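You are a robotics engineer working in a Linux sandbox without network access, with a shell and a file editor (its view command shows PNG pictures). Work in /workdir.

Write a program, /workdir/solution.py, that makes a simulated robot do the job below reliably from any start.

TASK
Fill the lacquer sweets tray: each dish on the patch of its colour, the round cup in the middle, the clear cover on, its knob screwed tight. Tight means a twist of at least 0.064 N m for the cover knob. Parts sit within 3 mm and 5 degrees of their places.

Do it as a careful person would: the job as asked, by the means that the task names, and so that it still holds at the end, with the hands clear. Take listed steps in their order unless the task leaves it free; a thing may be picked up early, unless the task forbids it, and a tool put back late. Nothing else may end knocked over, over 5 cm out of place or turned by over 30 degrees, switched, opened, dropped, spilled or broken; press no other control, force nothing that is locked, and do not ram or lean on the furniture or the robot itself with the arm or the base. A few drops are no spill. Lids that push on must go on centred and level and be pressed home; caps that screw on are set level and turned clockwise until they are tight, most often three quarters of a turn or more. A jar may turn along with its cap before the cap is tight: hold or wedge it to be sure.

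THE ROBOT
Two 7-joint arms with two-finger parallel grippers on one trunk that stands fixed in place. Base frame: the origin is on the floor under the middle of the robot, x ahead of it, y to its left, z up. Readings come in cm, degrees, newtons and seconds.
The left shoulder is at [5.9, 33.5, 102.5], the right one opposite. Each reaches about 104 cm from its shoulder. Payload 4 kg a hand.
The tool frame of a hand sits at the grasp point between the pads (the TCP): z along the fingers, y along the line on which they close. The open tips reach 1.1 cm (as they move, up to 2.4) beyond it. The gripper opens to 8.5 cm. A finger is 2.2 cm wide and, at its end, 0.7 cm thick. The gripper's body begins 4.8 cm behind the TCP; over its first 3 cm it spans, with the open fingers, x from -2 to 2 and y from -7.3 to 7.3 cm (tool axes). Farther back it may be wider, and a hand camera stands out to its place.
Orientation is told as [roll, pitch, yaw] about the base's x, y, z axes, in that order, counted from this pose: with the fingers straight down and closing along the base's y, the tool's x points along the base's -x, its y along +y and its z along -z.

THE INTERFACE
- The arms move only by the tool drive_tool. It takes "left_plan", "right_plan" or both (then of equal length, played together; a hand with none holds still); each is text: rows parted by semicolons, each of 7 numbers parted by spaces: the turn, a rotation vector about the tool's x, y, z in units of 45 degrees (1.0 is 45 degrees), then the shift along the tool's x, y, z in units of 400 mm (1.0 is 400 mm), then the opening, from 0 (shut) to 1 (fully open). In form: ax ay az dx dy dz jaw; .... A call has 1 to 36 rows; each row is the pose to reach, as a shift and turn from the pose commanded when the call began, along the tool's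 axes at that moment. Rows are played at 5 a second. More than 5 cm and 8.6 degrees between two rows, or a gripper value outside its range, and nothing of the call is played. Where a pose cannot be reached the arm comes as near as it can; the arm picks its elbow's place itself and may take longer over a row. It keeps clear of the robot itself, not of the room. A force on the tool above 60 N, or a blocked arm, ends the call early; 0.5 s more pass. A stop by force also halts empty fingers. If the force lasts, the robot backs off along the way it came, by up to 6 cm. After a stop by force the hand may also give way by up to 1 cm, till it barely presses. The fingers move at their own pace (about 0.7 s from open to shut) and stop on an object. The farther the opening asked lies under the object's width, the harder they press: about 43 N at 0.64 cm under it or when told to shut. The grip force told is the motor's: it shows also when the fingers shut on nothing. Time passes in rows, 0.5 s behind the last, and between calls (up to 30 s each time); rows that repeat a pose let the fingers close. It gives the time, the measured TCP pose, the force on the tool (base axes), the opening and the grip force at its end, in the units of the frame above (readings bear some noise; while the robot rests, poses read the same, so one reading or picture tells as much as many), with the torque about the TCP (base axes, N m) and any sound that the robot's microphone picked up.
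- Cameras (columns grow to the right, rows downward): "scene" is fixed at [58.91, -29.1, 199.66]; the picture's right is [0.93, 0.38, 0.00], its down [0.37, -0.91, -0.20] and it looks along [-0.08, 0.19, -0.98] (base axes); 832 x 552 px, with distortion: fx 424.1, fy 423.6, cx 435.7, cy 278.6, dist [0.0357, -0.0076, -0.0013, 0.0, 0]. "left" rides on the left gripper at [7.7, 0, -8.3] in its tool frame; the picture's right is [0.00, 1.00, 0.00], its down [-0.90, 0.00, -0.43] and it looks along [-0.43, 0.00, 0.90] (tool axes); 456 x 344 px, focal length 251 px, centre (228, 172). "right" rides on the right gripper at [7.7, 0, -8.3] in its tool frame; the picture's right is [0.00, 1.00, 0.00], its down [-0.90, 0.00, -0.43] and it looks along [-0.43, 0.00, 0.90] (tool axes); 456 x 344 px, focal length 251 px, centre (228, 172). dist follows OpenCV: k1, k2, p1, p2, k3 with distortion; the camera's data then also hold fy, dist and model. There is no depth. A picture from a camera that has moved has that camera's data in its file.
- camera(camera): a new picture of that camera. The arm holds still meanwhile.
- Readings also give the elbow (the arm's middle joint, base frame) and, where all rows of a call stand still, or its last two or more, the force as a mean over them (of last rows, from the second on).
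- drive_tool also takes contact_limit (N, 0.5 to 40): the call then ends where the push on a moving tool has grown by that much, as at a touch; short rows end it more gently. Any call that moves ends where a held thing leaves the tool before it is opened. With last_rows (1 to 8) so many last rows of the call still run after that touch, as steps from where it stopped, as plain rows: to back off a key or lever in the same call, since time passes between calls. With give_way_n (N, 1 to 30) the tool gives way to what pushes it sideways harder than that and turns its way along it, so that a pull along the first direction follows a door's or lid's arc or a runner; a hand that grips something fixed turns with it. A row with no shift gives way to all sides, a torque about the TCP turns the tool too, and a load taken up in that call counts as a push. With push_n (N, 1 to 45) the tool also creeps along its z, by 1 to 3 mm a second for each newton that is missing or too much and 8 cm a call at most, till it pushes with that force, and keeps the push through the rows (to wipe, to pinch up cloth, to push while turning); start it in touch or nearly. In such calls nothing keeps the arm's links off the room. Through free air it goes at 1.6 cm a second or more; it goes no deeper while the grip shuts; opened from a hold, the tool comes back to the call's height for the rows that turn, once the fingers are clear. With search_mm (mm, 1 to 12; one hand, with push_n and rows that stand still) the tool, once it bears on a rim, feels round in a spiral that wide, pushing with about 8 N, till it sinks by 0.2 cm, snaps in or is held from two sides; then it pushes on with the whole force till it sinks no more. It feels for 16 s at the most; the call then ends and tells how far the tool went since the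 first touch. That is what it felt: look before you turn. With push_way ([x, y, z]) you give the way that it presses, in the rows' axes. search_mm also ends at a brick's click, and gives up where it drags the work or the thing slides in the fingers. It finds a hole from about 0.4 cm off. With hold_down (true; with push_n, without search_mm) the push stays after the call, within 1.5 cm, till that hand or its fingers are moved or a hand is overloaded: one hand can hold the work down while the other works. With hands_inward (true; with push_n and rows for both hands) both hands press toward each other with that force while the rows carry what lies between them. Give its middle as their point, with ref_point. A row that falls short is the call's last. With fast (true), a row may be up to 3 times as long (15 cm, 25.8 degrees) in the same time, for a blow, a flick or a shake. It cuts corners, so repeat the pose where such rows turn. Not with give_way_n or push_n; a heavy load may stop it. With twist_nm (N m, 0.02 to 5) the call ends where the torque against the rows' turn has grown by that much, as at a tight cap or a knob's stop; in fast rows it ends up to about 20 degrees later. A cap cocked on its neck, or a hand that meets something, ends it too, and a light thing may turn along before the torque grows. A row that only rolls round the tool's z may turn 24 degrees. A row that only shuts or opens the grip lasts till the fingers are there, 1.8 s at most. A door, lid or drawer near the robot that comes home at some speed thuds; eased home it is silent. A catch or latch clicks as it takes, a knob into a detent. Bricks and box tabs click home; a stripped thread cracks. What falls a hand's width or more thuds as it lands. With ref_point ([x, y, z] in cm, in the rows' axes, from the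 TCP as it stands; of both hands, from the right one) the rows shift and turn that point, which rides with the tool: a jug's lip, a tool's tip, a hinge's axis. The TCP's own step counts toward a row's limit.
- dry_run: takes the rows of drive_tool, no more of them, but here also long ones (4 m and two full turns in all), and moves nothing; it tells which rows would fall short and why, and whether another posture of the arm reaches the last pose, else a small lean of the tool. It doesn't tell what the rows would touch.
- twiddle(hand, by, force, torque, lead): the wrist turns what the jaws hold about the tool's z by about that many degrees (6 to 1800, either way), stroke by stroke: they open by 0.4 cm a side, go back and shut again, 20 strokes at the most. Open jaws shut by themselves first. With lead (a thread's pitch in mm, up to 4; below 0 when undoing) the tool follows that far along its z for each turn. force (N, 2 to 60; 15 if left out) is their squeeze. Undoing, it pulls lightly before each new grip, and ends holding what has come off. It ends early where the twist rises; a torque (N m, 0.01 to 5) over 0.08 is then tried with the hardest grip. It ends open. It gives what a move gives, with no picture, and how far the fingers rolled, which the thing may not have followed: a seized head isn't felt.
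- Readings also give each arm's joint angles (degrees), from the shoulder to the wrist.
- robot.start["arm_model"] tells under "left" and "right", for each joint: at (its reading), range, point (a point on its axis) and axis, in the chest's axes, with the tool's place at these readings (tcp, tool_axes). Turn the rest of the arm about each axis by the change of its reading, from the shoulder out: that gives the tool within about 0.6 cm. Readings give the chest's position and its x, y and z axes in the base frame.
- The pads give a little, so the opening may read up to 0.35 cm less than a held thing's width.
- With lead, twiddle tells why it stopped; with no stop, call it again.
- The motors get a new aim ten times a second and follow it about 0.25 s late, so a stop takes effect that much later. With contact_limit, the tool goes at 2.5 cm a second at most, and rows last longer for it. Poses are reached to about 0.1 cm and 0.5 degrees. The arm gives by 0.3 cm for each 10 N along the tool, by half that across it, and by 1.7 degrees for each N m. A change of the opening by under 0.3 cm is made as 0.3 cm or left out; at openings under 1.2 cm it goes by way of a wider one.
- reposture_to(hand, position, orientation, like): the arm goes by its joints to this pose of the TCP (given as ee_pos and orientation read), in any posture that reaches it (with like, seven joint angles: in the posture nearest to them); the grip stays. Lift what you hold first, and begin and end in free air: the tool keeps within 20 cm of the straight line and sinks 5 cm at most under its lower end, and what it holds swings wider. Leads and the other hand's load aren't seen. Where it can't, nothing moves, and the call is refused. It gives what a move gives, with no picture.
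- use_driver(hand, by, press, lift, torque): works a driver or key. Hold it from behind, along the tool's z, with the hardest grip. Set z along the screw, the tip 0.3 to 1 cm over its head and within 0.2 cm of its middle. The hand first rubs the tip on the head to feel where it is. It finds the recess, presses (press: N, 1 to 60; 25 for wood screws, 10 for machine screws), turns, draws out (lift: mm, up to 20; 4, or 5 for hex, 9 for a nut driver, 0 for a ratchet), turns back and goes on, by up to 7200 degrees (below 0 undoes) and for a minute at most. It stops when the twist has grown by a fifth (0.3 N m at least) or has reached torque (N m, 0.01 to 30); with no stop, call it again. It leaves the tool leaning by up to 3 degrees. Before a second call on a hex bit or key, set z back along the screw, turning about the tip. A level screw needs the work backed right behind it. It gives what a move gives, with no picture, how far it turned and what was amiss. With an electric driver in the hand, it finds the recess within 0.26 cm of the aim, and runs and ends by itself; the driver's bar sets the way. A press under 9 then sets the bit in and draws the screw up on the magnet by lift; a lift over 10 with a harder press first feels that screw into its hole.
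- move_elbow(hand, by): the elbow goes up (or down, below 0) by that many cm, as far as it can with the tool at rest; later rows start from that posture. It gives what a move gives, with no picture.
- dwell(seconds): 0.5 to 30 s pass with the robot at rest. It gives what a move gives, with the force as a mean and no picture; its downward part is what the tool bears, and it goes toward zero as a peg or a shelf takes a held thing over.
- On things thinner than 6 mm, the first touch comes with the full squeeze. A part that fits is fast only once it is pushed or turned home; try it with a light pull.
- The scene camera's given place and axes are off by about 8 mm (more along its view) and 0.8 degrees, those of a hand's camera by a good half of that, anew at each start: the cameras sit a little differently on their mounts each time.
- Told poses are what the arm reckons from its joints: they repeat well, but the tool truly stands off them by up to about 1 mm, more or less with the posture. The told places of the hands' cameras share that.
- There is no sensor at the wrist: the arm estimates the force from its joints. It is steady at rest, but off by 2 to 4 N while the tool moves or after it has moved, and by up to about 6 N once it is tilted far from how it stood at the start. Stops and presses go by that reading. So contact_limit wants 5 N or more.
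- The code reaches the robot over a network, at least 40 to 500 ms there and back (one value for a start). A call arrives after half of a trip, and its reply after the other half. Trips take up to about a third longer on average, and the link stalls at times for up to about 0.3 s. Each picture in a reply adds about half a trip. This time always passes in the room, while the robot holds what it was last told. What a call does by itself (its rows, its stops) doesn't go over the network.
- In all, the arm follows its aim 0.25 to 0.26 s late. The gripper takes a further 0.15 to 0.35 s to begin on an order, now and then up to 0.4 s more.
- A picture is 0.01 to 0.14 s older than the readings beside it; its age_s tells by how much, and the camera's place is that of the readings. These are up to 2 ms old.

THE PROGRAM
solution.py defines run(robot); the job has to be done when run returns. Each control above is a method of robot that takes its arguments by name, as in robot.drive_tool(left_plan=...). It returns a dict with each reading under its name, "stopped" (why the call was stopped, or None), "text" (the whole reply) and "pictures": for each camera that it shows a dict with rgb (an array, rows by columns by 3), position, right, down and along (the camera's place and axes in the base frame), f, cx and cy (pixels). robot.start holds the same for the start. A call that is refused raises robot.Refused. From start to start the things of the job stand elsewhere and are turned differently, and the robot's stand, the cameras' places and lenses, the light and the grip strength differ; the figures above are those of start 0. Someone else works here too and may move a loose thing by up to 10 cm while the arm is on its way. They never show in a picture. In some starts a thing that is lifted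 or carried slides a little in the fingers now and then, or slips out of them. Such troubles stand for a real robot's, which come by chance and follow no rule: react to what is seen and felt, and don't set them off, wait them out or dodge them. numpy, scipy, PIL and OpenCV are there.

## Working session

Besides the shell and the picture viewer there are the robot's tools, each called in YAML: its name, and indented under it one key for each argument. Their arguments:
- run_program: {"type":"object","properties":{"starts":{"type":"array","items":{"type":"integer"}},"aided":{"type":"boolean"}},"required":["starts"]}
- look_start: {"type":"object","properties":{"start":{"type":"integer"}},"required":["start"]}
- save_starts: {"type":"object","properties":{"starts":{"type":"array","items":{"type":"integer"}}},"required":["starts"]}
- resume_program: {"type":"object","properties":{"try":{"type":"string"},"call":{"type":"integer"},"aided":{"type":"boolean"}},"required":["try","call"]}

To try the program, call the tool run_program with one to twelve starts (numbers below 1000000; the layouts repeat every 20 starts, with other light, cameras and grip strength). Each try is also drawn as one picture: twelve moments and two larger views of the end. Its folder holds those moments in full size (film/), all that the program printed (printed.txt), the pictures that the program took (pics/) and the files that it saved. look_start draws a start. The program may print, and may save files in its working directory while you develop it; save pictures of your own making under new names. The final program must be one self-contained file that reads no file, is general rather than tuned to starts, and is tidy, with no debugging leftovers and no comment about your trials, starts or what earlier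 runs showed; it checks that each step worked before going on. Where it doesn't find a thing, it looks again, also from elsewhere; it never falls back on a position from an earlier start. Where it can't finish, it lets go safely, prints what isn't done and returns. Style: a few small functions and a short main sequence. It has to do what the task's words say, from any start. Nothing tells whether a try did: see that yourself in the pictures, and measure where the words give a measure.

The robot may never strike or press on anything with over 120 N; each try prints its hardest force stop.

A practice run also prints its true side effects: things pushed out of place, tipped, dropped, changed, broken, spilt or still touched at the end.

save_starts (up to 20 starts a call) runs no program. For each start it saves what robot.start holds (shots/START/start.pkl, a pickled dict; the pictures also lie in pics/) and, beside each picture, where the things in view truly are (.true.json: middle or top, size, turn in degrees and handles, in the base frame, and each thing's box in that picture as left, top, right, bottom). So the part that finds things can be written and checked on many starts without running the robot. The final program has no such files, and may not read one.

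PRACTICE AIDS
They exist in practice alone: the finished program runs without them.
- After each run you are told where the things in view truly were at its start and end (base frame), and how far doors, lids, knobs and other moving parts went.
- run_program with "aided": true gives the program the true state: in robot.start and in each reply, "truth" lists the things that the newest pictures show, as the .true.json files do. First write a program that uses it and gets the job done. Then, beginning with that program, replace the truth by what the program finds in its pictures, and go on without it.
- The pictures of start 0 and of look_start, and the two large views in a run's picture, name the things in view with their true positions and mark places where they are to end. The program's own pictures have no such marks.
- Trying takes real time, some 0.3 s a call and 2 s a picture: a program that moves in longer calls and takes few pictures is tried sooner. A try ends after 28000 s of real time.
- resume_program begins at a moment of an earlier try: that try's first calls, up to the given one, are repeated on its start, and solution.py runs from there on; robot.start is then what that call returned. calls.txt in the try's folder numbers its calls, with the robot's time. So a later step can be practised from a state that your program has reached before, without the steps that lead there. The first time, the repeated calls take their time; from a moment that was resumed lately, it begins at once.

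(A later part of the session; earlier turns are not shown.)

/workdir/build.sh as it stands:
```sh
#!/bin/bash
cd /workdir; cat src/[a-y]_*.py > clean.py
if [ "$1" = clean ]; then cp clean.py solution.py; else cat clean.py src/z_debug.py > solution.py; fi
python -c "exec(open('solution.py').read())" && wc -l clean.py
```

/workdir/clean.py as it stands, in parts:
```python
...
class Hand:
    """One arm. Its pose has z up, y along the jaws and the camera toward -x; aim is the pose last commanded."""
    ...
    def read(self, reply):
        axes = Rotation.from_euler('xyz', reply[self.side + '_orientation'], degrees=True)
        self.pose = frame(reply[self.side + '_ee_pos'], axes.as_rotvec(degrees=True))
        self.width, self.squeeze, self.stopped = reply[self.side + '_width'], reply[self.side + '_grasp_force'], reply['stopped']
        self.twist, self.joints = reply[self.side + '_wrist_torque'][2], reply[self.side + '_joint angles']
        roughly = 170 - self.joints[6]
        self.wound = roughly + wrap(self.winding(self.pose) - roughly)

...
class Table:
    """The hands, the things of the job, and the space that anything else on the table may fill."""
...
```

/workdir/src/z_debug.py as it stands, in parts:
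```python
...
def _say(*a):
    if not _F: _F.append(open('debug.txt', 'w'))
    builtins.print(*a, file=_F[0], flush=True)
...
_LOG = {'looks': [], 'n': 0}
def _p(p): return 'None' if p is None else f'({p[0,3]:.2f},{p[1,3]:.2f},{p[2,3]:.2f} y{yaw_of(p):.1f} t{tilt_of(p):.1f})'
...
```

```bash
cd /workdir && cat src/z_debug.py mkresume.py b4.py b12.py sheet.py
```

```text
# ======== development only ========
import pickle, time, builtins
_F = []
def _say(*a):
    if not _F: _F.append(open('debug.txt', 'w'))
    builtins.print(*a, file=_F[0], flush=True)
np.set_printoptions(suppress=True, linewidth=200, precision=2)
def print(*a):
    builtins.print(*a); _say('!!', *a)
_LOG = {'looks': [], 'n': 0}
def _p(p): return 'None' if p is None else f'({p[0,3]:.2f},{p[1,3]:.2f},{p[2,3]:.2f} y{yaw_of(p):.1f} t{tilt_of(p):.1f})'
_play = Hand.play
def _dplay(self, rows, **g):
    try: _play(self, rows, **g)
    finally:
        _LOG['n'] += 1
        r = _LOG['last']
        extra = [l for l in r['text'].split('\n') if not any(l.startswith(k) for k in ('left joints', 'right joints', 't:', 'left_', 'right_', 'chest', 'left mean', 'right mean', 'stopped'))]
        _say(f"  {_LOG['n']} t{r['t']} {self.side[0]} n{len(rows)} {_p(self.pose)} w{self.wound:.0f} j {np.round(r[self.side+'_joint angles']).astype(int).tolist()} jaw {self.width} {self.squeeze} F{r[self.side+'_ft_force']} Tz {r[self.side+'_wrist_torque'][2]} {g or ''} {(self.stopped or '')[:150]} {extra or ''}")
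Hand.play = _dplay
_look = Table.look
def _dlook(self, hand):
    v = _look(self, hand); _LOG['n'] += 1
    _LOG['looks'].append(dict(n=_LOG['n'], side=hand.side, pic=_LOG['last']['pictures'][hand.side], width=hand.width, camera=hand.camera, hand=hand.pose, load=hand.load and hand.load.name, hold=hand.hold,
                              poses={t.name: t.pose for t in self.things}, rests={t.name: t.rest for t in self.things}, truth=_LOG['last'].get('truth')))
    _say(f"  {_LOG['n']} LOOK {hand.side}")
    return v
Table.look = _dlook
_search = Table.search
def _dsearch(self, view, thing):
    r = _search(self, view, thing); _say(f'     search {thing.name}{getattr(thing, "lean", "")} {_p(r[0])} {r[1]:.2f}'); return r
Table.search = _dsearch
_refit = Table.refit
def _drefit(self, view, thing, *a):
    import sys
    r = _refit(self, view, thing, *a)
    if sys._getframe(1).f_code.co_name == 'rest_of': _say(f'     seated? {thing.name} {_p(inv(self.tray.pose @ thing.seat) @ r[0])} {r[1]:.2f}')
    return r
Table.refit = _drefit
def _trace(name):
    f = globals()[name]
    def g(*a, **k):
        _say('>', name, *[getattr(x, 'name', getattr(x, 'side', '')) for x in a if not isinstance(x, np.ndarray)])
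        r = f(*a, **k)
        if name == 'calibrate': _say('   mount', a[1].camera[:3, 3], turn_of(a[1].camera), 'tray', _p(a[0].tray.pose), bool(r))
        elif name == 'review': _say('   < review', r, *[x.name[:3] + _p(inv(a[0].tray.pose @ x.seat) @ x.pose) for x in a[1:]])
        elif isinstance(r, (bool, float, np.bool_, np.floating)): _say('   <', name, r)
        return r
    globals()[name] = g
for _n in ('calibrate', 'find', 'pick', 'set_on', 'bring', 'review', 'start_knob', 'screw', 'thread_takes', 'tighten', 'set_aside', 'lower', 'let_go', 'stroke', 'turn_over', 'close', 'make_safe'):
    if _n in globals(): _trace(_n)
if 'look_in_hand' in globals():
    _lih = look_in_hand
    def look_in_hand(table, hand, *a):
        b = hand.hold
        try: return _lih(table, hand, *a)
        finally: _say('     hold', _p(b), '->', _p(hand.hold), turn_of(inv(b) @ hand.hold))
_fit = fit
def fit(view, thing, *a, **k):
    r = _fit(view, thing, *a, **k)
    import sys
    if sys._getframe(1).f_code.co_name not in ('refit', '<listcomp>', 'look_in_hand'): _say(f'     fit {thing.name} {_p(r[0])} {r[1]:.2f}')
    return r
class _Robot:
    def __init__(s, r): s.r, s.start, s.Refused = r, r.start, r.Refused
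    def __getattr__(s, k):
        def f(**a):
            _LOG['last'] = getattr(s.r, k)(**a); return _LOG['last']
        return f
_init = Table.__init__
def _dinit(self, robot): _init(self, robot); _LOG['table'] = self
Table.__init__ = _dinit
_run = run
def run(robot):
    t0 = time.process_time()
    try: _run(_Robot(robot))
    finally:
        t = _LOG['table']
        pickle.dump(dict(looks=_LOG['looks'], start=_LOG.get('start', robot.start), solid=t.solid, poses={x.name: x.pose for x in t.things}, cameras=[h.camera for h in t.hands]), open('log.pkl', 'wb'))
        _say('cpu', time.process_time() - t0, 'calls', _LOG['n'], 'looks', len(_LOG['looks']))
        for x in t.things: _say(x.name, _p(x.pose))
# usage: mkresume.py RUN LOOK BODYFILE ; state is that noted just before look LOOK
from dev import *
import base64,zlib,os
os.system('./build.sh')
run,n,body=sys.argv[1],int(sys.argv[2]),open(sys.argv[3]).read()
L=load(run); k=[x for x in L['looks'] if x['n']>=n][0]
st={a:b for a,b in L['start'].items() if a!='pictures'}; st['pictures']={s:{a:b for a,b in p.items() if a!='rgb'} for s,p in L['start']['pictures'].items()}
S=dict(start=st,poses=k['poses'],rests=k['rests'],solid=L['solid'],cameras=L['cameras'])
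blob=base64.b64encode(zlib.compress(pickle.dumps(S))).decode()
open('solution.py','a').write(f'''
import base64, zlib
def _run(robot):
    S = pickle.loads(zlib.decompress(base64.b64decode("{blob}")))
    now, robot.start = robot.start, S['start']
    table = Table(robot)
    for x in table.things: x.pose, x.rest = S['poses'].get(x.name), S['rests'].get(x.name)
    if 'knob' not in S['poses']: add_knob(table.cover, table.knob); table.things.remove(table.knob)
    table.solid, table.mapped = S['solid'], True
    for h, c in zip(table.hands, S['cameras']):
        h.read(now); h.camera, h.aim, h.opening = c, h.pose, min(8.5, h.width)
    _LOG['start'] = S['start']
    body(table, robot)
{body}
''')
def body(table, robot):
    global carry_over
    keep = carry_over
    def dropping(table, hand, goal, height, wound=None):
        global carry_over
        carry_over = keep
        way = unit(hand.load.pose[:2, 3] - goal[:2, 3]) * OFFSET
        keep(table, hand, upright(*way, 0) @ goal, height, wound)
        hand.set_jaws(4.)
    carry_over = dropping
    try:
        attempt(table, close, table.cover)
        print('closed', review(table, *table.dishes, table.cup, table.cover))
    except Trouble as t: print('FAILED', t)
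    withdraw(table)
def body(table, robot):
    global look_in_hand
    keep, keep2 = View.hollow, look_in_hand
    for thing in [t for t in table.things if t.name in NAMES]:
        thing.touched = True
        View.hollow = lambda self, ring: not keep(self, ring)
        def stage(table, thing):
            global look_in_hand
            find(table, thing)
            hand = nearest_hand(table, thing.pose)
            print('staging', thing.name, thing.lean)
            pick(table, hand, thing, thing.pose)
            if thing is table.knob:
                if thing.lean: hand.hold = hand.hold @ upright(0, 0, 0, 180)
                thing.lay(90 if thing.lean else 180)
                look_in_hand = lambda *a: None
            try: turn_over(table, hand)
            finally: look_in_hand = keep2
        try:
            for _ in range(2): attempt(table, stage, thing)
            View.hollow = keep
            find(table, thing)
            print('staged', thing.name, thing.lean)
            attempt(table, start_knob if thing is table.knob else bring, thing)
            print('brought')
        except Trouble as t: print('FAILED', t); make_safe(table)
    withdraw(table)
import sys,glob,cv2,numpy as np
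run=sorted(glob.glob(f'runs/{sys.argv[1]}*'))[0]
fs=[f for f in sorted(glob.glob(run+'/pics/*.png'),key=lambda f:int(f.split('/')[-1].split('_')[0])) if 'scene' not in f]
num=lambda f:int(f.split('/')[-1].split('_')[0])
a,b=(int(v) for v in sys.argv[2].split('-')); fs=[f for f in fs if a<=num(f)<=b]
k=float(sys.argv[3]) if len(sys.argv)>3 else 1; n=int(sys.argv[4]) if len(sys.argv)>4 else 4
ims=[]
for f in fs:
    im=cv2.resize(cv2.imread(f),None,fx=k,fy=k,interpolation=cv2.INTER_CUBIC if k>1 else cv2.INTER_AREA); cv2.putText(im,f.split('/')[-1][:-4],(5,18),0,.6,(0,255,255),2); ims.append(im)
while len(ims)%n: ims.append(0*ims[0])
cv2.imwrite('v/s.png',np.vstack([np.hstack(ims[i:i+n]) for i in range(0,len(ims),n)]))
```

```bash
cd /workdir && python - <<'E'
s=open('src/z_debug.py').read()
if '_drep' not in s:
    s=s.replace("_look = Table.look\n","""_rep = Hand.reposture
def _drep(self, goal):
    _rep(self, goal); _LOG['n'] += 1
    _say(f"  {_LOG['n']} REPOSTURE {self.side} {_p(self.pose)} w{self.wound:.0f} j {self.joints} {self.stopped}")
Hand.reposture = _drep
_look = Table.look
""")
    open('src/z_debug.py','w').write(s)
E
./build.sh
```

```text
1144 clean.py
```

run_program:
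  starts: [54,9,19,49]

```text
start 54: the program ran to its end; ended at 670 s after 294 calls; force stops 0; side effects: none; picture: runs/039_start54/film.png
truly, at the start (base frame, cm): lacquer sweets tray middle [45.0, 8.0, 83.0], turned -90.0 degrees; red sweets dish middle [44.7, 29.3, 83.5], turned -119.0 degrees; yellow sweets dish middle [34.6, 37.1, 83.5], turned 74.0 degrees; green sweets dish middle [48.3, -8.6, 83.5], turned -78.0 degrees; pink sweets dish middle [33.5, 24.0, 83.5], turned -60.0 degrees; blue sweets dish middle [43.6, 46.5, 83.5], turned -3.0 degrees; purple sweets dish middle [38.2, -8.6, 83.5], turned -1.0 degrees; round sweets cup middle [44.7, -20.6, 84.2], turned -92.0 degrees; clear tray cover middle [45.9, -37.4, 85.0], turned 159.0 degrees; cover knob middle [38.0, -18.3, 83.5], turned 113.0 degrees; pestle middle [63.0, 20.0, 90.0], turned -90.0 degrees; juice glass middle [65.0, 42.0, 86.0], turned -82.0 degrees; tea cup middle [63.0, 50.0, 84.1], turned -86.0 degrees; mint bunch middle [67.2, -12.0, 83.6], turned -90.0 degrees; perilla bunch middle [67.2, -18.5, 83.6], turned -90.0 degrees; sponge middle [65.0, -33.0, 83.6]
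truly, at the end (base frame, cm): lacquer sweets tray middle [45.0, 8.2, 83.0], turned -91.0 degrees; red sweets dish middle [50.6, 8.2, 84.3], turned -91.0 degrees; yellow sweets dish middle [47.9, 13.1, 84.3], turned -31.0 degrees; green sweets dish middle [42.2, 13.2, 84.3], turned 29.0 degrees; pink sweets dish middle [39.3, 8.3, 84.3], turned 89.0 degrees; blue sweets dish middle [42.1, 3.4, 84.3], turned 149.0 degrees; purple sweets dish middle [47.7, 3.4, 84.3], turned -151.0 degrees; round sweets cup middle [45.0, 8.2, 85.0], turned -63.0 degrees; clear tray cover middle [45.1, 8.2, 85.8], turned -153.0 degrees; cover knob middle [45.1, 8.2, 89.6], turned 175.0 degrees; lime middle [63.0, -42.0, 84.0], turned -80.0 degrees; juice glass middle [65.0, 42.0, 86.0], turned -82.0 degrees; tea cup middle [63.0, 50.0, 84.1], turned -86.0 degrees; tea cup middle [63.0, 57.0, 84.1], turned -98.0 degrees; sponge middle [65.0, -33.0, 83.6]; pestle middle [63.0, 20.0, 90.0], turned -90.0 degrees
Done: the tray is filled and covered, and the knob bore a twist of 0.38 N m.

start 9: the program ran to its end; ended at 650 s after 307 calls; force stops 0; side effects: none; picture: runs/039_start9/film.png
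truly, at the start (base frame, cm): lacquer sweets tray middle [48.3, -2.3, 83.0], turned -85.0 degrees; red sweets dish middle [53.6, 19.0, 83.5], turned -104.0 degrees; yellow sweets dish middle [35.7, 30.6, 83.5], turned 123.0 degrees; green sweets dish middle [50.3, -19.6, 83.5], turned -70.0 degrees; pink sweets dish middle [37.3, 18.0, 83.5], turned -52.0 degrees; blue sweets dish middle [47.3, 31.4, 83.5], turned -62.0 degrees; purple sweets dish middle [40.0, -28.1, 83.5], turned -91.0 degrees; round sweets cup middle [50.7, -29.2, 84.2], turned -5.0 degrees; clear tray cover middle [46.3, -47.9, 85.0], turned 162.0 degrees; cover knob middle [32.8, -23.5, 83.5], turned -150.0 degrees; pestle middle [63.0, 10.0, 90.0], turned -90.0 degrees; juice glass middle [65.0, 32.0, 86.0], turned -82.0 degrees; stone mortar middle [68.0, -2.0, 86.3], turned -90.0 degrees; tea cup middle [63.0, 40.0, 84.1], turned -86.0 degrees; perilla bunch middle [67.2, -28.5, 83.6], turned -90.0 degrees; mint bunch middle [67.2, -22.0, 83.6], turned -90.0 degrees
truly, at the end (base frame, cm): lacquer sweets tray middle [48.4, -2.1, 83.0], turned -85.0 degrees; red sweets dish middle [54.1, -1.7, 84.3], turned -85.0 degrees; yellow sweets dish middle [50.8, 3.0, 84.3], turned -25.0 degrees; green sweets dish middle [45.1, 2.5, 84.3], turned 35.0 degrees; pink sweets dish middle [42.8, -2.7, 84.3], turned 95.0 degrees; blue sweets dish middle [46.0, -7.4, 84.3], turned 155.0 degrees; purple sweets dish middle [51.7, -6.8, 84.3], turned -145.0 degrees; round sweets cup middle [48.5, -2.2, 85.0], turned 26.0 degrees; clear tray cover middle [48.5, -2.0, 85.8], turned -145.0 degrees; cover knob middle [48.5, -2.0, 89.6], turned -143.0 degrees; tea cup middle [63.0, 47.0, 84.1], turned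 -98.0 degrees; tea cup middle [63.0, 40.0, 84.1], turned -86.0 degrees; lime middle [63.0, -52.0, 84.0], turned -80.0 degrees; sponge middle [65.0, -43.0, 83.6]; juice glass middle [65.0, 32.0, 86.0], turned -82.0 degrees; measuring cup middle [65.0, 57.0, 85.9], turned -101.0 degrees
Done: the tray is filled and covered, and the knob bore a twist of 0.16 N m.

start 19: the program ran to its end; ended at 719 s after 321 calls; force stops 0; side effects: none; picture: runs/039_start19/film.png
truly, at the start (base frame, cm): lacquer sweets tray middle [52.5, 13.5, 83.0], turned -87.0 degrees; red sweets dish middle [62.6, 30.8, 83.5], turned 9.0 degrees; yellow sweets dish middle [49.3, 40.1, 83.5], turned 62.0 degrees; green sweets dish middle [58.0, -4.3, 83.5], turned -99.0 degrees; pink sweets dish middle [48.7, 30.0, 83.5], turned 6.0 degrees; blue sweets dish middle [59.2, 54.2, 83.5], turned 161.0 degrees; purple sweets dish middle [47.9, -5.7, 83.5], turned 87.0 degrees; round sweets cup middle [58.8, -14.1, 84.2], turned -80.0 degrees; clear tray cover middle [55.3, -31.6, 85.0], turned 11.0 degrees; cover knob middle [44.5, -15.2, 83.5], turned -10.0 degrees; pestle middle [73.0, 25.0, 90.0], turned -90.0 degrees; juice glass middle [75.0, 47.0, 86.0], turned -82.0 degrees; mint bunch middle [77.2, -7.0, 83.6], turned -90.0 degrees; perilla bunch middle [77.2, -13.5, 83.6], turned -90.0 degrees
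truly, at the end (base frame, cm): lacquer sweets tray middle [52.5, 13.4, 83.0], turned -88.0 degrees; red sweets dish middle [58.2, 13.7, 84.3], turned -88.0 degrees; yellow sweets dish middle [55.2, 18.5, 84.3], turned -28.0 degrees; green sweets dish middle [49.5, 18.2, 84.3], turned 33.0 degrees; pink sweets dish middle [46.9, 13.2, 84.3], turned 92.0 degrees; blue sweets dish middle [50.0, 8.3, 84.3], turned 152.0 degrees; purple sweets dish middle [55.6, 8.6, 84.3], turned -148.0 degrees; round sweets cup middle [52.6, 13.4, 85.0], turned -50.0 degrees; clear tray cover middle [52.7, 13.4, 85.8], turned 23.0 degrees; cover knob middle [52.7, 13.4, 89.6], turned -20.0 degrees; lime middle [73.0, -37.0, 84.0], turned -80.0 degrees; juice glass middle [75.0, 47.0, 86.0], turned -82.0 degrees; tea cup middle [73.0, 55.0, 84.1], turned -86.0 degrees; pestle middle [73.0, 25.0, 90.0], turned -90.0 degrees; tea cup middle [73.0, 62.0, 84.1], turned -98.0 degrees
truly, parts that move: citrus press ram slides from 0 (shut) to 70 (open) mm: 0 at the start, 0 to 0 on the way, 0 at the end
Trouble: the green dish slipped out of the fingers
Trouble: the blue dish slipped out of the fingers
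Done: the tray is filled and covered, and the knob bore a twist of 0.37 N m.

start 49: the program ran to its end; ended at 621 s after 300 calls; force stops 0; side effects: none; picture: runs/039_start49/film.png
truly, at the start (base frame, cm): lacquer sweets tray middle [48.3, -2.3, 83.0], turned -85.0 degrees; red sweets dish middle [53.6, 19.0, 83.5], turned -104.0 degrees; yellow sweets dish middle [35.7, 30.6, 83.5], turned 123.0 degrees; green sweets dish middle [50.3, -19.6, 83.5], turned -70.0 degrees; pink sweets dish middle [37.3, 18.0, 83.5], turned -52.0 degrees; blue sweets dish middle [47.3, 31.4, 83.5], turned -62.0 degrees; purple sweets dish middle [40.0, -28.1, 83.5], turned -91.0 degrees; round sweets cup middle [50.7, -29.2, 84.2], turned -5.0 degrees; clear tray cover middle [46.3, -47.9, 85.0], turned 162.0 degrees; cover knob middle [32.8, -23.5, 83.5], turned -150.0 degrees; sponge middle [65.0, -43.0, 83.6]; perilla bunch middle [67.2, -28.5, 83.6], turned -90.0 degrees; mint bunch middle [67.2, -22.0, 83.6], turned -90.0 degrees; pestle middle [63.0, 10.0, 90.0], turned -90.0 degrees; lime middle [63.0, -52.0, 84.0], turned -80.0 degrees; kumquat middle [71.0, -52.0, 83.4], turned -93.0 degrees
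truly, at the end (base frame, cm): lacquer sweets tray middle [48.4, -2.3, 83.0], turned -85.0 degrees; red sweets dish middle [54.1, -1.7, 84.3], turned -85.0 degrees; yellow sweets dish middle [50.7, 2.9, 84.3], turned -25.0 degrees; green sweets dish middle [45.1, 2.4, 84.3], turned 35.0 degrees; pink sweets dish middle [42.7, -2.8, 84.3], turned 95.0 degrees; blue sweets dish middle [46.0, -7.5, 84.3], turned 155.0 degrees; purple sweets dish middle [51.7, -6.9, 84.3], turned -145.0 degrees; round sweets cup middle [48.4, -2.2, 85.0], turned 25.0 degrees; clear tray cover middle [48.4, -2.1, 85.8], turned -159.0 degrees; cover knob middle [48.4, -2.1, 89.6], turned -155.0 degrees; tea cup middle [63.0, 47.0, 84.1], turned -98.0 degrees; tea cup middle [63.0, 40.0, 84.1], turned -86.0 degrees; lime middle [63.0, -52.0, 84.0], turned -80.0 degrees; sponge middle [65.0, -43.0, 83.6]; juice glass middle [65.0, 32.0, 86.0], turned -82.0 degrees; kumquat middle [71.0, -52.0, 83.4], turned -93.0 degrees
Trouble: the yellow dish slipped out of the fingers
Done: the tray is filled and covered, and the knob bore a twist of 0.39 N m.
```

```bash
cd /workdir && grep -n "REPOSTURE" runs/039*/debug.txt; grep "< review\|!!" runs/039*/debug.txt | cut -c1-330 | grep -v "True [a-z]*([^)]*)$"; echo; grep -n "stroke\|Tz" runs/039_start9/debug.txt | tail -75 | cut -c1-260
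```

```text
runs/039_start19/debug.txt:3:  3 REPOSTURE left (39.95,43.99,108.00 y33.5 t0.0) w15 j [1.7, 6.2, 22.6, 94.0, -2.4, 80.2, 167.6] None
runs/039_start54/debug.txt:3:  3 REPOSTURE left (39.99,43.99,107.98 y33.6 t0.1) w15 j [0.5, 6.2, 21.0, 94.0, -2.1, 80.2, 167.2] None
runs/039_start9/debug.txt:3:  3 REPOSTURE right (39.93,-43.97,107.98 y-33.4 t0.0) w15 j [-1.9, 6.1, 18.3, 93.9, -1.9, 80.2, 167.1] None
runs/039_start19/debug.txt:!! Trouble: the green dish slipped out of the fingers
runs/039_start19/debug.txt:!! Trouble: the blue dish slipped out of the fingers
runs/039_start19/debug.txt:   < review True pur(-0.01,-0.02,0.00 y0.3 t0.0) gre(0.01,0.04,0.00 y-0.0 t0.0) pin(-0.05,-0.02,0.00 y-0.2 t0.0) red(-0.03,0.04,0.00 y-0.1 t0.0) yel(0.01,0.01,0.00 y-0.2 t0.0) blu(0.03,0.09,0.00 y0.1 t0.0) cup(0.03,0.02,0.00 y0.0 t0.0)
runs/039_start19/debug.txt:   < review True blu(0.03,0.09,0.00 y0.5 t0.0) pur(-0.00,-0.02,0.00 y0.1 t0.0) pin(-0.05,-0.01,0.00 y-0.2 t0.0) red(0.00,0.03,0.00 y-0.1 t0.0) gre(0.03,0.04,0.00 y0.3 t0.0) yel(0.00,-0.00,0.00 y0.1 t0.0) cup(0.03,0.02,0.00 y-0.0 t0.0)
runs/039_start19/debug.txt:   < review True red(-0.02,0.02,0.00 y0.2 t0.0) yel(-0.01,0.01,0.00 y-0.1 t0.0) gre(0.00,0.02,0.00 y0.3 t0.0) pin(-0.06,-0.02,0.00 y-0.1 t0.0) blu(0.02,0.08,0.00 y0.4 t0.0) pur(-0.01,-0.02,0.00 y0.4 t0.0) cup(0.02,0.00,0.00 y0.0 t0.0) cov(-0.08,-0.03,0.00 y0.0 t0.0)
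runs/039_start19/debug.txt:   < review True red(-0.01,0.01,0.00 y-0.4 t0.0) yel(-0.02,0.02,0.00 y0.1 t0.0) gre(0.01,0.01,0.00 y0.5 t0.0) pin(-0.06,-0.01,0.00 y-0.1 t0.0) blu(0.02,0.09,0.00 y-0.1 t0.0) pur(-0.01,0.01,0.00 y-0.1 t0.0) cup(0.03,0.06,0.00 y-0.0 t0.0) cov(0.13,-0.04,0.00 y-0.0 t0.0)
runs/039_start19/debug.txt:!! Done: the tray is filled and covered, and the knob bore a twist of 0.37 N m.
runs/039_start49/debug.txt:!! Trouble: the yellow dish slipped out of the fingers
runs/039_start49/debug.txt:   < review True pur(-0.05,0.00,0.00 y0.3 t0.0) gre(-0.01,0.04,0.00 y-1.0 t0.0) pin(0.03,-0.02,0.00 y-0.1 t0.0) red(-0.03,0.01,0.00 y0.2 t0.0) yel(-0.07,0.02,0.00 y-0.1 t0.0) blu(0.03,0.05,0.00 y-0.2 t0.0) cup(0.01,0.01,0.00 y-0.0 t0.0)
runs/039_start49/debug.txt:   < review True blu(0.06,0.04,0.00 y-0.4 t0.0) pur(0.02,0.01,0.00 y0.5 t0.0) pin(0.04,-0.04,0.00 y-0.5 t0.0) red(-0.03,0.03,0.00 y0.3 t0.0) gre(-0.03,0.03,0.00 y-1.1 t0.0) yel(-0.03,0.05,0.00 y0.2 t0.0) cup(0.02,-0.00,0.00 y0.0 t0.0)
runs/039_start49/debug.txt:   < review True red(-0.02,0.03,0.00 y0.2 t0.0) yel(-0.01,0.05,0.00 y0.2 t0.0) gre(-0.04,0.03,0.00 y-1.2 t0.0) pin(0.00,-0.04,0.00 y0.2 t0.0) blu(0.06,0.04,0.00 y-0.6 t0.0) pur(-0.01,-0.00,0.00 y0.9 t0.0) cup(0.03,0.01,0.00 y0.0 t0.0) cov(-0.00,0.03,0.00 y0.0 t0.0)
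runs/039_start49/debug.txt:   < review True red(-0.00,-0.00,0.00 y0.0 t0.0) yel(-0.04,0.03,0.00 y-0.2 t0.0) gre(-0.01,0.02,0.00 y-0.8 t0.0) pin(0.03,-0.02,0.00 y-0.3 t0.0) blu(0.03,0.06,0.00 y-0.5 t0.0) pur(-0.02,0.00,0.00 y0.1 t0.0) cup(0.04,0.01,0.00 y0.0 t0.0) cov(0.05,0.19,0.00 y0.0 t0.0)
runs/039_start49/debug.txt:!! Done: the tray is filled and covered, and the knob bore a twist of 0.39 N m.
runs/039_start54/debug.txt:   < review True gre(0.00,-0.00,0.00 y-0.4 t0.0) pur(-0.20,-0.03,0.00 y-0.0 t0.0) pin(-0.02,0.02,0.00 y-0.0 t0.0) red(-0.04,-0.01,0.00 y-0.3 t0.0) yel(-0.04,-0.11,0.00 y-0.7 t0.0) blu(-0.06,0.04,0.00 y0.9 t0.0) cup(-0.01,-0.02,0.00 y-0.0 t0.0)
runs/039_start54/debug.txt:   < review True blu(-0.07,0.04,0.00 y0.7 t0.0) pur(-0.19,-0.04,0.00 y0.1 t0.0) red(-0.04,-0.01,0.00 y-0.2 t0.0) pin(-0.03,-0.00,0.00 y0.1 t0.0) yel(-0.04,-0.11,0.00 y-0.3 t0.0) gre(-0.02,0.00,0.00 y-0.2 t0.0) cup(-0.01,-0.03,0.00 y0.0 t0.0)
runs/039_start54/debug.txt:   < review True red(0.03,-0.01,0.00 y0.3 t0.0) yel(0.00,-0.08,0.00 y-0.3 t0.0) gre(-0.03,-0.01,0.00 y-0.4 t0.0) pin(-0.04,-0.02,0.00 y0.0 t0.0) blu(-0.05,0.04,0.00 y0.4 t0.0) pur(-0.17,-0.02,0.00 y0.3 t0.0) cup(-0.02,-0.03,0.00 y0.0 t0.0) cov(0.05,-0.06,0.00 y0.0 t0.0)
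runs/039_start54/debug.txt:   < review True red(-0.02,-0.01,0.00 y-0.3 t0.0) yel(-0.03,-0.08,0.00 y-0.2 t0.0) gre(-0.02,-0.04,0.00 y-0.1 t0.0) pin(-0.05,0.00,0.00 y0.2 t0.0) blu(-0.08,0.06,0.00 y-0.0 t0.0) pur(-0.17,0.01,0.00 y-0.7 t0.0) cup(0.01,-0.01,0.00 y0.0 t0.0) cov(0.17,-0.01,0.00 y0.0 t0.0)
runs/039_start54/debug.txt:!! Done: the tray is filled and covered, and the knob bore a twist of 0.38 N m.
runs/039_start9/debug.txt:   < review True pur(-0.01,0.01,0.00 y0.4 t0.0) gre(0.01,0.03,0.00 y-0.8 t0.0) pin(-0.01,0.00,0.00 y-0.0 t0.0) red(-0.01,-0.03,0.00 y0.3 t0.0) yel(-0.03,-0.03,0.00 y-0.4 t0.0) blu(0.04,0.06,0.00 y0.0 t0.0) cup(0.02,-0.02,0.00 y-0.0 t0.0)
runs/039_start9/debug.txt:   < review True blu(0.00,0.06,0.00 y0.4 t0.0) pur(-0.03,0.03,0.00 y-0.6 t0.0) pin(0.01,0.03,0.00 y0.2 t0.0) red(-0.01,-0.07,0.00 y0.1 t0.0) gre(0.02,0.01,0.00 y-0.5 t0.0) yel(-0.02,-0.02,0.00 y-0.6 t0.0) cup(0.02,-0.00,0.00 y-0.0 t0.0)
runs/039_start9/debug.txt:   < review True red(0.01,-0.07,0.00 y0.0 t0.0) yel(-0.02,-0.02,0.00 y-0.2 t0.0) gre(0.02,0.01,0.00 y-0.5 t0.0) pin(0.01,0.03,0.00 y-0.1 t0.0) blu(0.02,0.06,0.00 y0.4 t0.0) pur(-0.02,0.03,0.00 y-0.4 t0.0) cup(0.03,-0.02,0.00 y0.0 t0.0) cov(-0.05,0.09,0.00 y0.0 t0.0)
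runs/039_start9/debug.txt:   < review True red(0.02,-0.02,0.00 y-0.5 t0.0) yel(-0.03,-0.01,0.00 y-0.3 t0.0) gre(-0.00,0.02,0.00 y-0.4 t0.0) pin(-0.00,0.03,0.00 y-0.1 t0.0) blu(0.02,0.05,0.00 y0.2 t0.0) pur(-0.01,0.02,0.00 y0.2 t0.0) cup(0.02,-0.03,0.00 y-0.0 t0.0) cov(0.06,0.19,0.00 y-0.0 t0.0)
runs/039_start9/debug.txt:!! Done: the tray is filled and covered, and the knob bore a twist of 0.16 N m.

493:  241 t488.8 r n1 (48.33,-2.24,95.63 y-43.7 t0.2) w80 j [2, 58, -82, 76, 57, 91, 60] jaw 3.01 19.6 F[-0.3, 0.4, -0.6] Tz -0.04 {'contact_limit': 10}  
498:  243 t490.2 r n1 (48.32,-2.24,95.60 y-43.7 t0.6) w80 j [2, 58, -82, 76, 57, 92, 60] jaw 3.01 19.1 F[-0.3, 0.1, -1.9] Tz 0.03   
499:  244 t492.5 r n8 (48.34,-2.23,93.30 y-43.7 t0.6) w80 j [2, 60, -82, 78, 59, 90, 59] jaw 3.01 19.3 F[0.9, -0.2, -0.6] Tz -0.1 {'contact_limit': 6}  
505:  246 t493.9 r n1 (48.33,-2.25,93.28 y-43.7 t0.7) w80 j [2, 59, -82, 79, 59, 89, 58] jaw 3.01 18.8 F[0.5, -1.1, -0.7] Tz -0.1   
506:  247 t498.2 r n18 (48.30,-2.26,91.66 y-43.7 t0.5) w80 j [2, 60, -81, 80, 60, 87, 58] jaw 3.01 19.0 F[0.5, 0.7, 1.5] Tz 0.06 {'contact_limit': 6} stopped in row 18 (right hand): the force on the tool changed by as much as was asked; the commanded pose now 
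510:  248 t499.6 r n1 (48.30,-2.26,91.66 y-43.7 t0.5) w80 j [2, 60, -81, 80, 60, 87, 58] jaw 4.03 0.1 F[0.3, 0.7, 1.3] Tz 0.06   
511:  249 t501.0 r n3 (48.25,-2.18,96.62 y-43.7 t0.9) w80 j [3, 56, -82, 75, 56, 92, 60] jaw 4.03 0.0 F[-1.0, 0.4, 2.1] Tz 0.06   
513:  250 t502.6 r n4 (48.37,-2.32,99.09 y-43.7 t0.5) w80 j [3, 55, -83, 72, 56, 95, 62] jaw 4.03 0.0 F[-0.5, 0.5, 0.8] Tz -0.1   
520:  252 t504.5 r n4 (48.37,-2.32,99.07 y-43.7 t0.5) w80 j [3, 55, -83, 72, 56, 95, 62] jaw 4.03 0.1 F[-0.3, 0.5, 0.8] Tz -0.1   
533:  254 t506.6 r n5 (48.31,-2.22,95.20 y-39.7 t0.1) w76 j [2, 58, -82, 77, 57, 91, 64] jaw 4.03 0.0 F[1.2, 0.7, 1.3] Tz -0.04   
536:  256 t507.9 r n1 (48.32,-2.22,95.19 y-39.7 t0.1) w76 j [2, 58, -82, 77, 57, 91, 64] jaw 4.03 0.1 F[0.9, 0.6, 1.3] Tz -0.04   
537:  257 t511.1 r n12 (48.28,-2.27,91.71 y-39.7 t0.2) w76 j [2, 61, -81, 80, 60, 87, 62] jaw 4.03 0.0 F[-0.1, -0.3, 0.2] Tz 0.15 {'contact_limit': 7}  
538:> stroke right cover 
539:  258 t513.0 r n3 (48.29,-2.30,91.74 y30.1 t0.1) w6 j [1, 68, -93, 80, 69, 96, 127] jaw 4.03 0.0 F[-1.4, 0.2, 0.9] Tz -0.11   
540:  259 t513.9 r n1 (48.26,-2.27,91.76 y29.9 t0.1) w6 j [1, 68, -93, 80, 69, 96, 127] jaw 4.03 0.1 F[-1.1, 0.1, 1.1] Tz -0.1   
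541:  260 t514.9 r n1 (48.26,-2.24,91.75 y20.0 t0.0) w16 j [1, 67, -91, 80, 68, 95, 117] jaw 4.03 0.0 F[-1.9, 0.0, 0.1] Tz 0.05   
542:  261 t517.0 r n1 (48.27,-2.25,91.77 y20.1 t0.0) w16 j [1, 67, -91, 80, 68, 95, 118] jaw 2.95 23.1 F[-1.6, -0.2, -0.3] Tz 0.01   
543:  262 t526.7 r n29 (48.31,-2.24,91.66 y80.1 t0.0) w316 j [26, 37, -17, 81, 11, 64, -144] jaw 2.95 23.6 F[-2.2, -1.3, 10.2] Tz -0.09 {'push_n': 10, 'twist_nm': 0.25}  
544:  263 t528.4 r n1 (48.31,-2.24,91.66 y80.2 t0.0) w316 j [26, 37, -17, 81, 11, 64, -144] jaw 3.92 0.0 F[-0.1, 0.4, 0.4] Tz -0.08   
545:   < stroke -0.009999999999999995
546:> stroke right cover 
547:  264 t534.1 r n13 (48.30,-2.20,91.08 y30.3 t0.1) w6 j [1, 64, -86, 80, 64, 90, 130] jaw 3.92 0.0 F[0.2, 0.1, 1.1] Tz -0.08   
548:  265 t535.0 r n1 (48.30,-2.24,91.68 y30.2 t0.1) w6 j [1, 64, -86, 80, 63, 91, 130] jaw 3.92 0.0 F[-1.3, 1.1, -1.0] Tz -0.23   
549:  266 t535.9 r n1 (48.35,-2.24,91.62 y19.7 t0.1) w16 j [2, 62, -84, 80, 62, 89, 120] jaw 3.92 0.0 F[-1.3, 1.2, -1.0] Tz -0.1   
550:  267 t537.4 r n1 (48.35,-2.24,91.65 y19.8 t0.1) w16 j [1, 62, -84, 80, 62, 89, 120] jaw 2.95 19.6 F[-1.5, 1.2, -0.8] Tz -0.1   
551:  268 t542.6 r n29 (48.33,-2.29,91.62 y-72.7 t0.1) w109 j [5, 51, -64, 80, 46, 76, 37] jaw 2.95 19.5 F[0.2, 0.9, 1.0] Tz -0.03 {'push_n': 10, 'twist_nm': 0.25} stopped in row 12 (right hand): the torque grew by the amount asked; the commanded pose is now t
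552:  269 t544.9 r n8 (48.32,-2.28,91.61 y-80.5 t0.2) w117 j [5, 50, -61, 80, 44, 75, 30] jaw 2.95 18.8 F[-1.1, -3.0, 12.5] Tz 0.03 {'push_n': 10}  
553:  270 t546.6 r n1 (48.33,-2.28,91.61 y-80.5 t0.2) w117 j [5, 50, -61, 80, 44, 75, 30] jaw 3.96 0.0 F[0.8, -0.2, 1.5] Tz 0.0   
554:   < stroke 0.03
555:> stroke right cover 
556:  271 t549.1 r n5 (48.32,-2.29,91.08 y19.4 t0.0) w17 j [1, 62, -82, 81, 61, 87, 120] jaw 3.92 0.1 F[0.6, -1.4, 2.1] Tz -0.08   
557:  272 t550.0 r n1 (48.45,-2.23,91.58 y19.4 t0.1) w17 j [1, 61, -82, 80, 60, 88, 121] jaw 3.96 0.0 F[0.4, -0.5, 1.3] Tz -0.19   
558:  273 t551.0 r n1 (48.46,-2.25,91.56 y9.3 t0.1) w27 j [2, 60, -80, 80, 59, 86, 111] jaw 3.92 0.1 F[-0.3, -0.3, 0.4] Tz 0.07   
559:  274 t552.4 r n1 (48.47,-2.25,91.60 y9.3 t0.1) w27 j [2, 60, -80, 80, 59, 86, 112] jaw 2.95 19.3 F[0.1, 0.2, 0.9] Tz 0.07   
560:  275 t561.5 r n29 (48.47,-2.07,91.50 y69.6 t0.5) w327 j [35, 35, -2, 82, 1, 62, -147] jaw 2.95 19.1 F[-1.1, 2.4, 9.2] Tz -0.08 {'push_n': 10, 'twist_nm': 0.25}  
561:  276 t563.3 r n1 (48.46,-2.08,91.50 y69.7 t0.5) w326 j [35, 35, -2, 82, 1, 62, -147] jaw 3.96 0.0 F[-0.4, 1.1, 0.0] Tz -0.08   
562:   < stroke 0.0
563:> stroke right cover 
564:  277 t568.8 r n13 (48.46,-2.27,90.98 y19.4 t0.3) w17 j [1, 65, -86, 81, 65, 90, 118] jaw 3.96 0.1 F[-0.7, 0.1, 1.2] Tz 0.01   
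565:  278 t569.7 r n1 (48.47,-2.03,91.45 y19.3 t0.2) w17 j [2, 64, -86, 79, 64, 91, 119] jaw 3.92 0.0 F[-0.2, -0.5, 1.4] Tz -0.14   
566:  279 t570.6 r n1 (48.45,-2.05,91.44 y9.3 t0.2) w27 j [2, 63, -84, 80, 62, 90, 110] jaw 3.96 0.1 F[0.3, -0.3, 0.7] Tz -0.08   
567:  280 t572.6 r n1 (48.49,-2.14,91.50 y9.4 t0.2) w27 j [2, 63, -84, 80, 62, 90, 110] jaw 2.95 23.5 F[0.7, -1.2, 0.3] Tz -0.09   
568:  281 t584.1 r n29 (48.48,-2.03,91.40 y69.5 t0.0) w327 j [32, 36, -8, 81, 5, 63, -150] jaw 2.95 23.7 F[-0.9, -1.1, 8.8] Tz -0.08 {'push_n': 10, 'twist_nm': 0.25}  
569:  282 t585.9 r n1 (48.48,-2.04,91.40 y69.5 t0.0) w327 j [32, 36, -7, 81, 5, 63, -150] jaw 3.92 0.0 F[1.2, 0.6, 0.9] Tz -0.09   
570:   < stroke 0.009999999999999995
571:> stroke right cover 
572:  283 t591.5 r n13 (48.48,-2.07,90.83 y19.5 t0.2) w17 j [2, 61, -80, 80, 59, 86, 121] jaw 3.92 0.0 F[-0.6, 0.6, 2.3] Tz 0.11   
573:  284 t592.5 r n1 (48.47,-2.00,91.45 y19.3 t0.2) w17 j [2, 60, -80, 80, 59, 86, 121] jaw 3.92 0.0 F[0.4, 0.4, 1.6] Tz 0.01   
574:  285 t593.4 r n1 (48.46,-1.93,91.42 y9.2 t0.2) w27 j [2, 59, -78, 79, 57, 85, 112] jaw 3.92 0.1 F[0.6, -0.4, 0.9] Tz -0.14   
575:  286 t594.7 r n1 (48.51,-2.06,91.41 y9.2 t0.4) w27 j [2, 59, -78, 79, 57, 85, 112] jaw 2.95 19.0 F[0.9, -2.3, 1.9] Tz -0.04   
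576:  287 t604.4 r n29 (48.48,-2.00,91.33 y69.4 t0.1) w327 j [36, 36, 0, 81, 0, 63, -146] jaw 2.95 19.1 F[-0.8, -4.3, 8.5] Tz 0.03 {'push_n': 10, 'twist_nm': 0.25}  
577:  288 t606.1 r n1 (48.48,-1.99,91.33 y69.4 t0.1) w327 j [36, 36, 0, 81, 0, 63, -146] jaw 3.96 0.1 F[1.0, -0.8, -0.2] Tz 0.03   
578:   < stroke 0.0
579:> stroke right cover 
580:  289 t611.7 r n13 (48.47,-1.98,90.78 y19.3 t0.2) w17 j [2, 63, -83, 80, 62, 88, 119] jaw 3.96 0.1 F[1.3, 0.2, 0.9] Tz -0.07   
581:  290 t612.6 r n1 (48.23,-1.95,91.42 y19.3 t0.3) w17 j [2, 62, -83, 80, 61, 89, 120] jaw 3.96 0.1 F[1.5, 0.9, 0.1] Tz -0.13   
582:  291 t613.5 r n1 (48.33,-1.93,91.31 y9.4 t0.4) w27 j [2, 61, -81, 79, 60, 88, 111] jaw 3.92 0.0 F[-0.5, 0.0, 2.4] Tz -0.05   
583:  292 t614.8 r n1 (48.30,-2.08,91.35 y9.4 t0.4) w27 j [2, 61, -81, 80, 60, 88, 111] jaw 2.95 18.7 F[-0.5, -2.5, 3.1] Tz -0.08   
584:  293 t622.3 r n29 (48.56,-1.98,91.26 y-165.4 t0.4) w202 j [15, 42, -39, 81, 27, 67, -42] jaw 2.95 19.0 F[-0.9, -1.1, -0.4] Tz 0.03 {'push_n': 10, 'twist_nm': 0.25} stopped in row 19 (right hand): the torque grew by the amount asked; the commanded pose is 
585:  294 t625.3 r n8 (48.68,-2.01,91.18 y-173.3 t0.7) w209 j [16, 41, -36, 81, 26, 66, -49] jaw 2.95 22.9 F[0.2, -2.2, 9.1] Tz 0.03 {'push_n': 10}  
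586:  295 t626.8 r n1 (48.68,-2.01,91.18 y-173.3 t0.7) w209 j [16, 41, -36, 81, 26, 66, -49] jaw 3.92 0.1 F[0.4, 0.6, 1.1] Tz -0.13   
587:   < stroke 0.16
588:> stroke right cover 
589:  296 t630.7 r n8 (48.62,-2.02,90.60 y16.3 t0.5) w20 j [2, 60, -78, 81, 59, 84, 118] jaw 3.92 0.1 F[0.6, -1.2, -0.1] Tz -0.14   
590:  297 t631.6 r n1 (48.71,-2.07,91.22 y16.5 t0.1) w19 j [2, 60, -78, 79, 58, 86, 119] jaw 3.92 0.1 F[-0.5, 0.5, 0.1] Tz -0.08   
591:  298 t632.5 r n1 (48.73,-2.10,91.16 y6.5 t0.2) w29 j [2, 59, -76, 79, 56, 84, 110] jaw 3.92 0.1 F[-0.2, 1.1, 1.6] Tz 0.01   
592:  299 t633.9 r n1 (48.72,-2.08,91.20 y6.6 t0.2) w29 j [2, 59, -76, 79, 56, 84, 110] jaw 2.95 18.7 F[0.1, 1.9, 2.1] Tz -0.02   
593:  300 t635.9 r n5 (48.80,-2.13,91.08 y-4.9 t0.2) w41 j [3, 57, -74, 80, 55, 82, 100] jaw 2.88 23.1 F[0.0, -0.3, 1.7] Tz -0.07 {'push_n': 10, 'twist_nm': 0.25} stopped in row 5 (right hand): the torque grew by the amount asked; the commanded pose is now the
594:  301 t638.2 r n8 (48.85,-2.07,91.06 y-12.0 t0.4) w48 j [3, 56, -72, 80, 54, 81, 94] jaw 2.92 23.5 F[0.1, -1.8, 10.5] Tz 0.41 {'push_n': 10}  
595:  302 t640.1 r n1 (48.85,-2.07,91.06 y-11.9 t0.4) w48 j [3, 56, -72, 80, 54, 81, 94] jaw 4.0 0.0 F[0.3, 0.6, 1.4] Tz -0.01   
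596:   < stroke 0.42
597:  303 t641.4 r n3 (48.77,-2.04,95.54 y-12.8 t0.2) w49 j [4, 53, -73, 75, 50, 86, 96] jaw 3.96 0.1 F[0.6, 0.9, 1.5] Tz -0.11   
600:  304 t643.1 r n5 (48.40,-2.42,98.96 y-12.9 t0.2) w49 j [4, 50, -74, 72, 48, 90, 97] jaw 3.96 0.1 F[1.1, 0.1, 0.4] Tz -0.18   
615:  306 t648.3 r n20 (40.06,-43.97,108.13 y-60.5 t0.1) w42 j [-74, 35, -96, 91, 35, 93, 98] jaw 3.96 0.1 F[-0.1, 0.7, 2.3] Tz -0.12   
616:  307 t650.1 r n5 (40.02,-44.04,108.09 y-33.6 t0.1) w15 j [-72, 41, -103, 92, 40, 97, 118] jaw 3.96 0.0 F[0.5, -0.2, 1.1] Tz -0.07   
```

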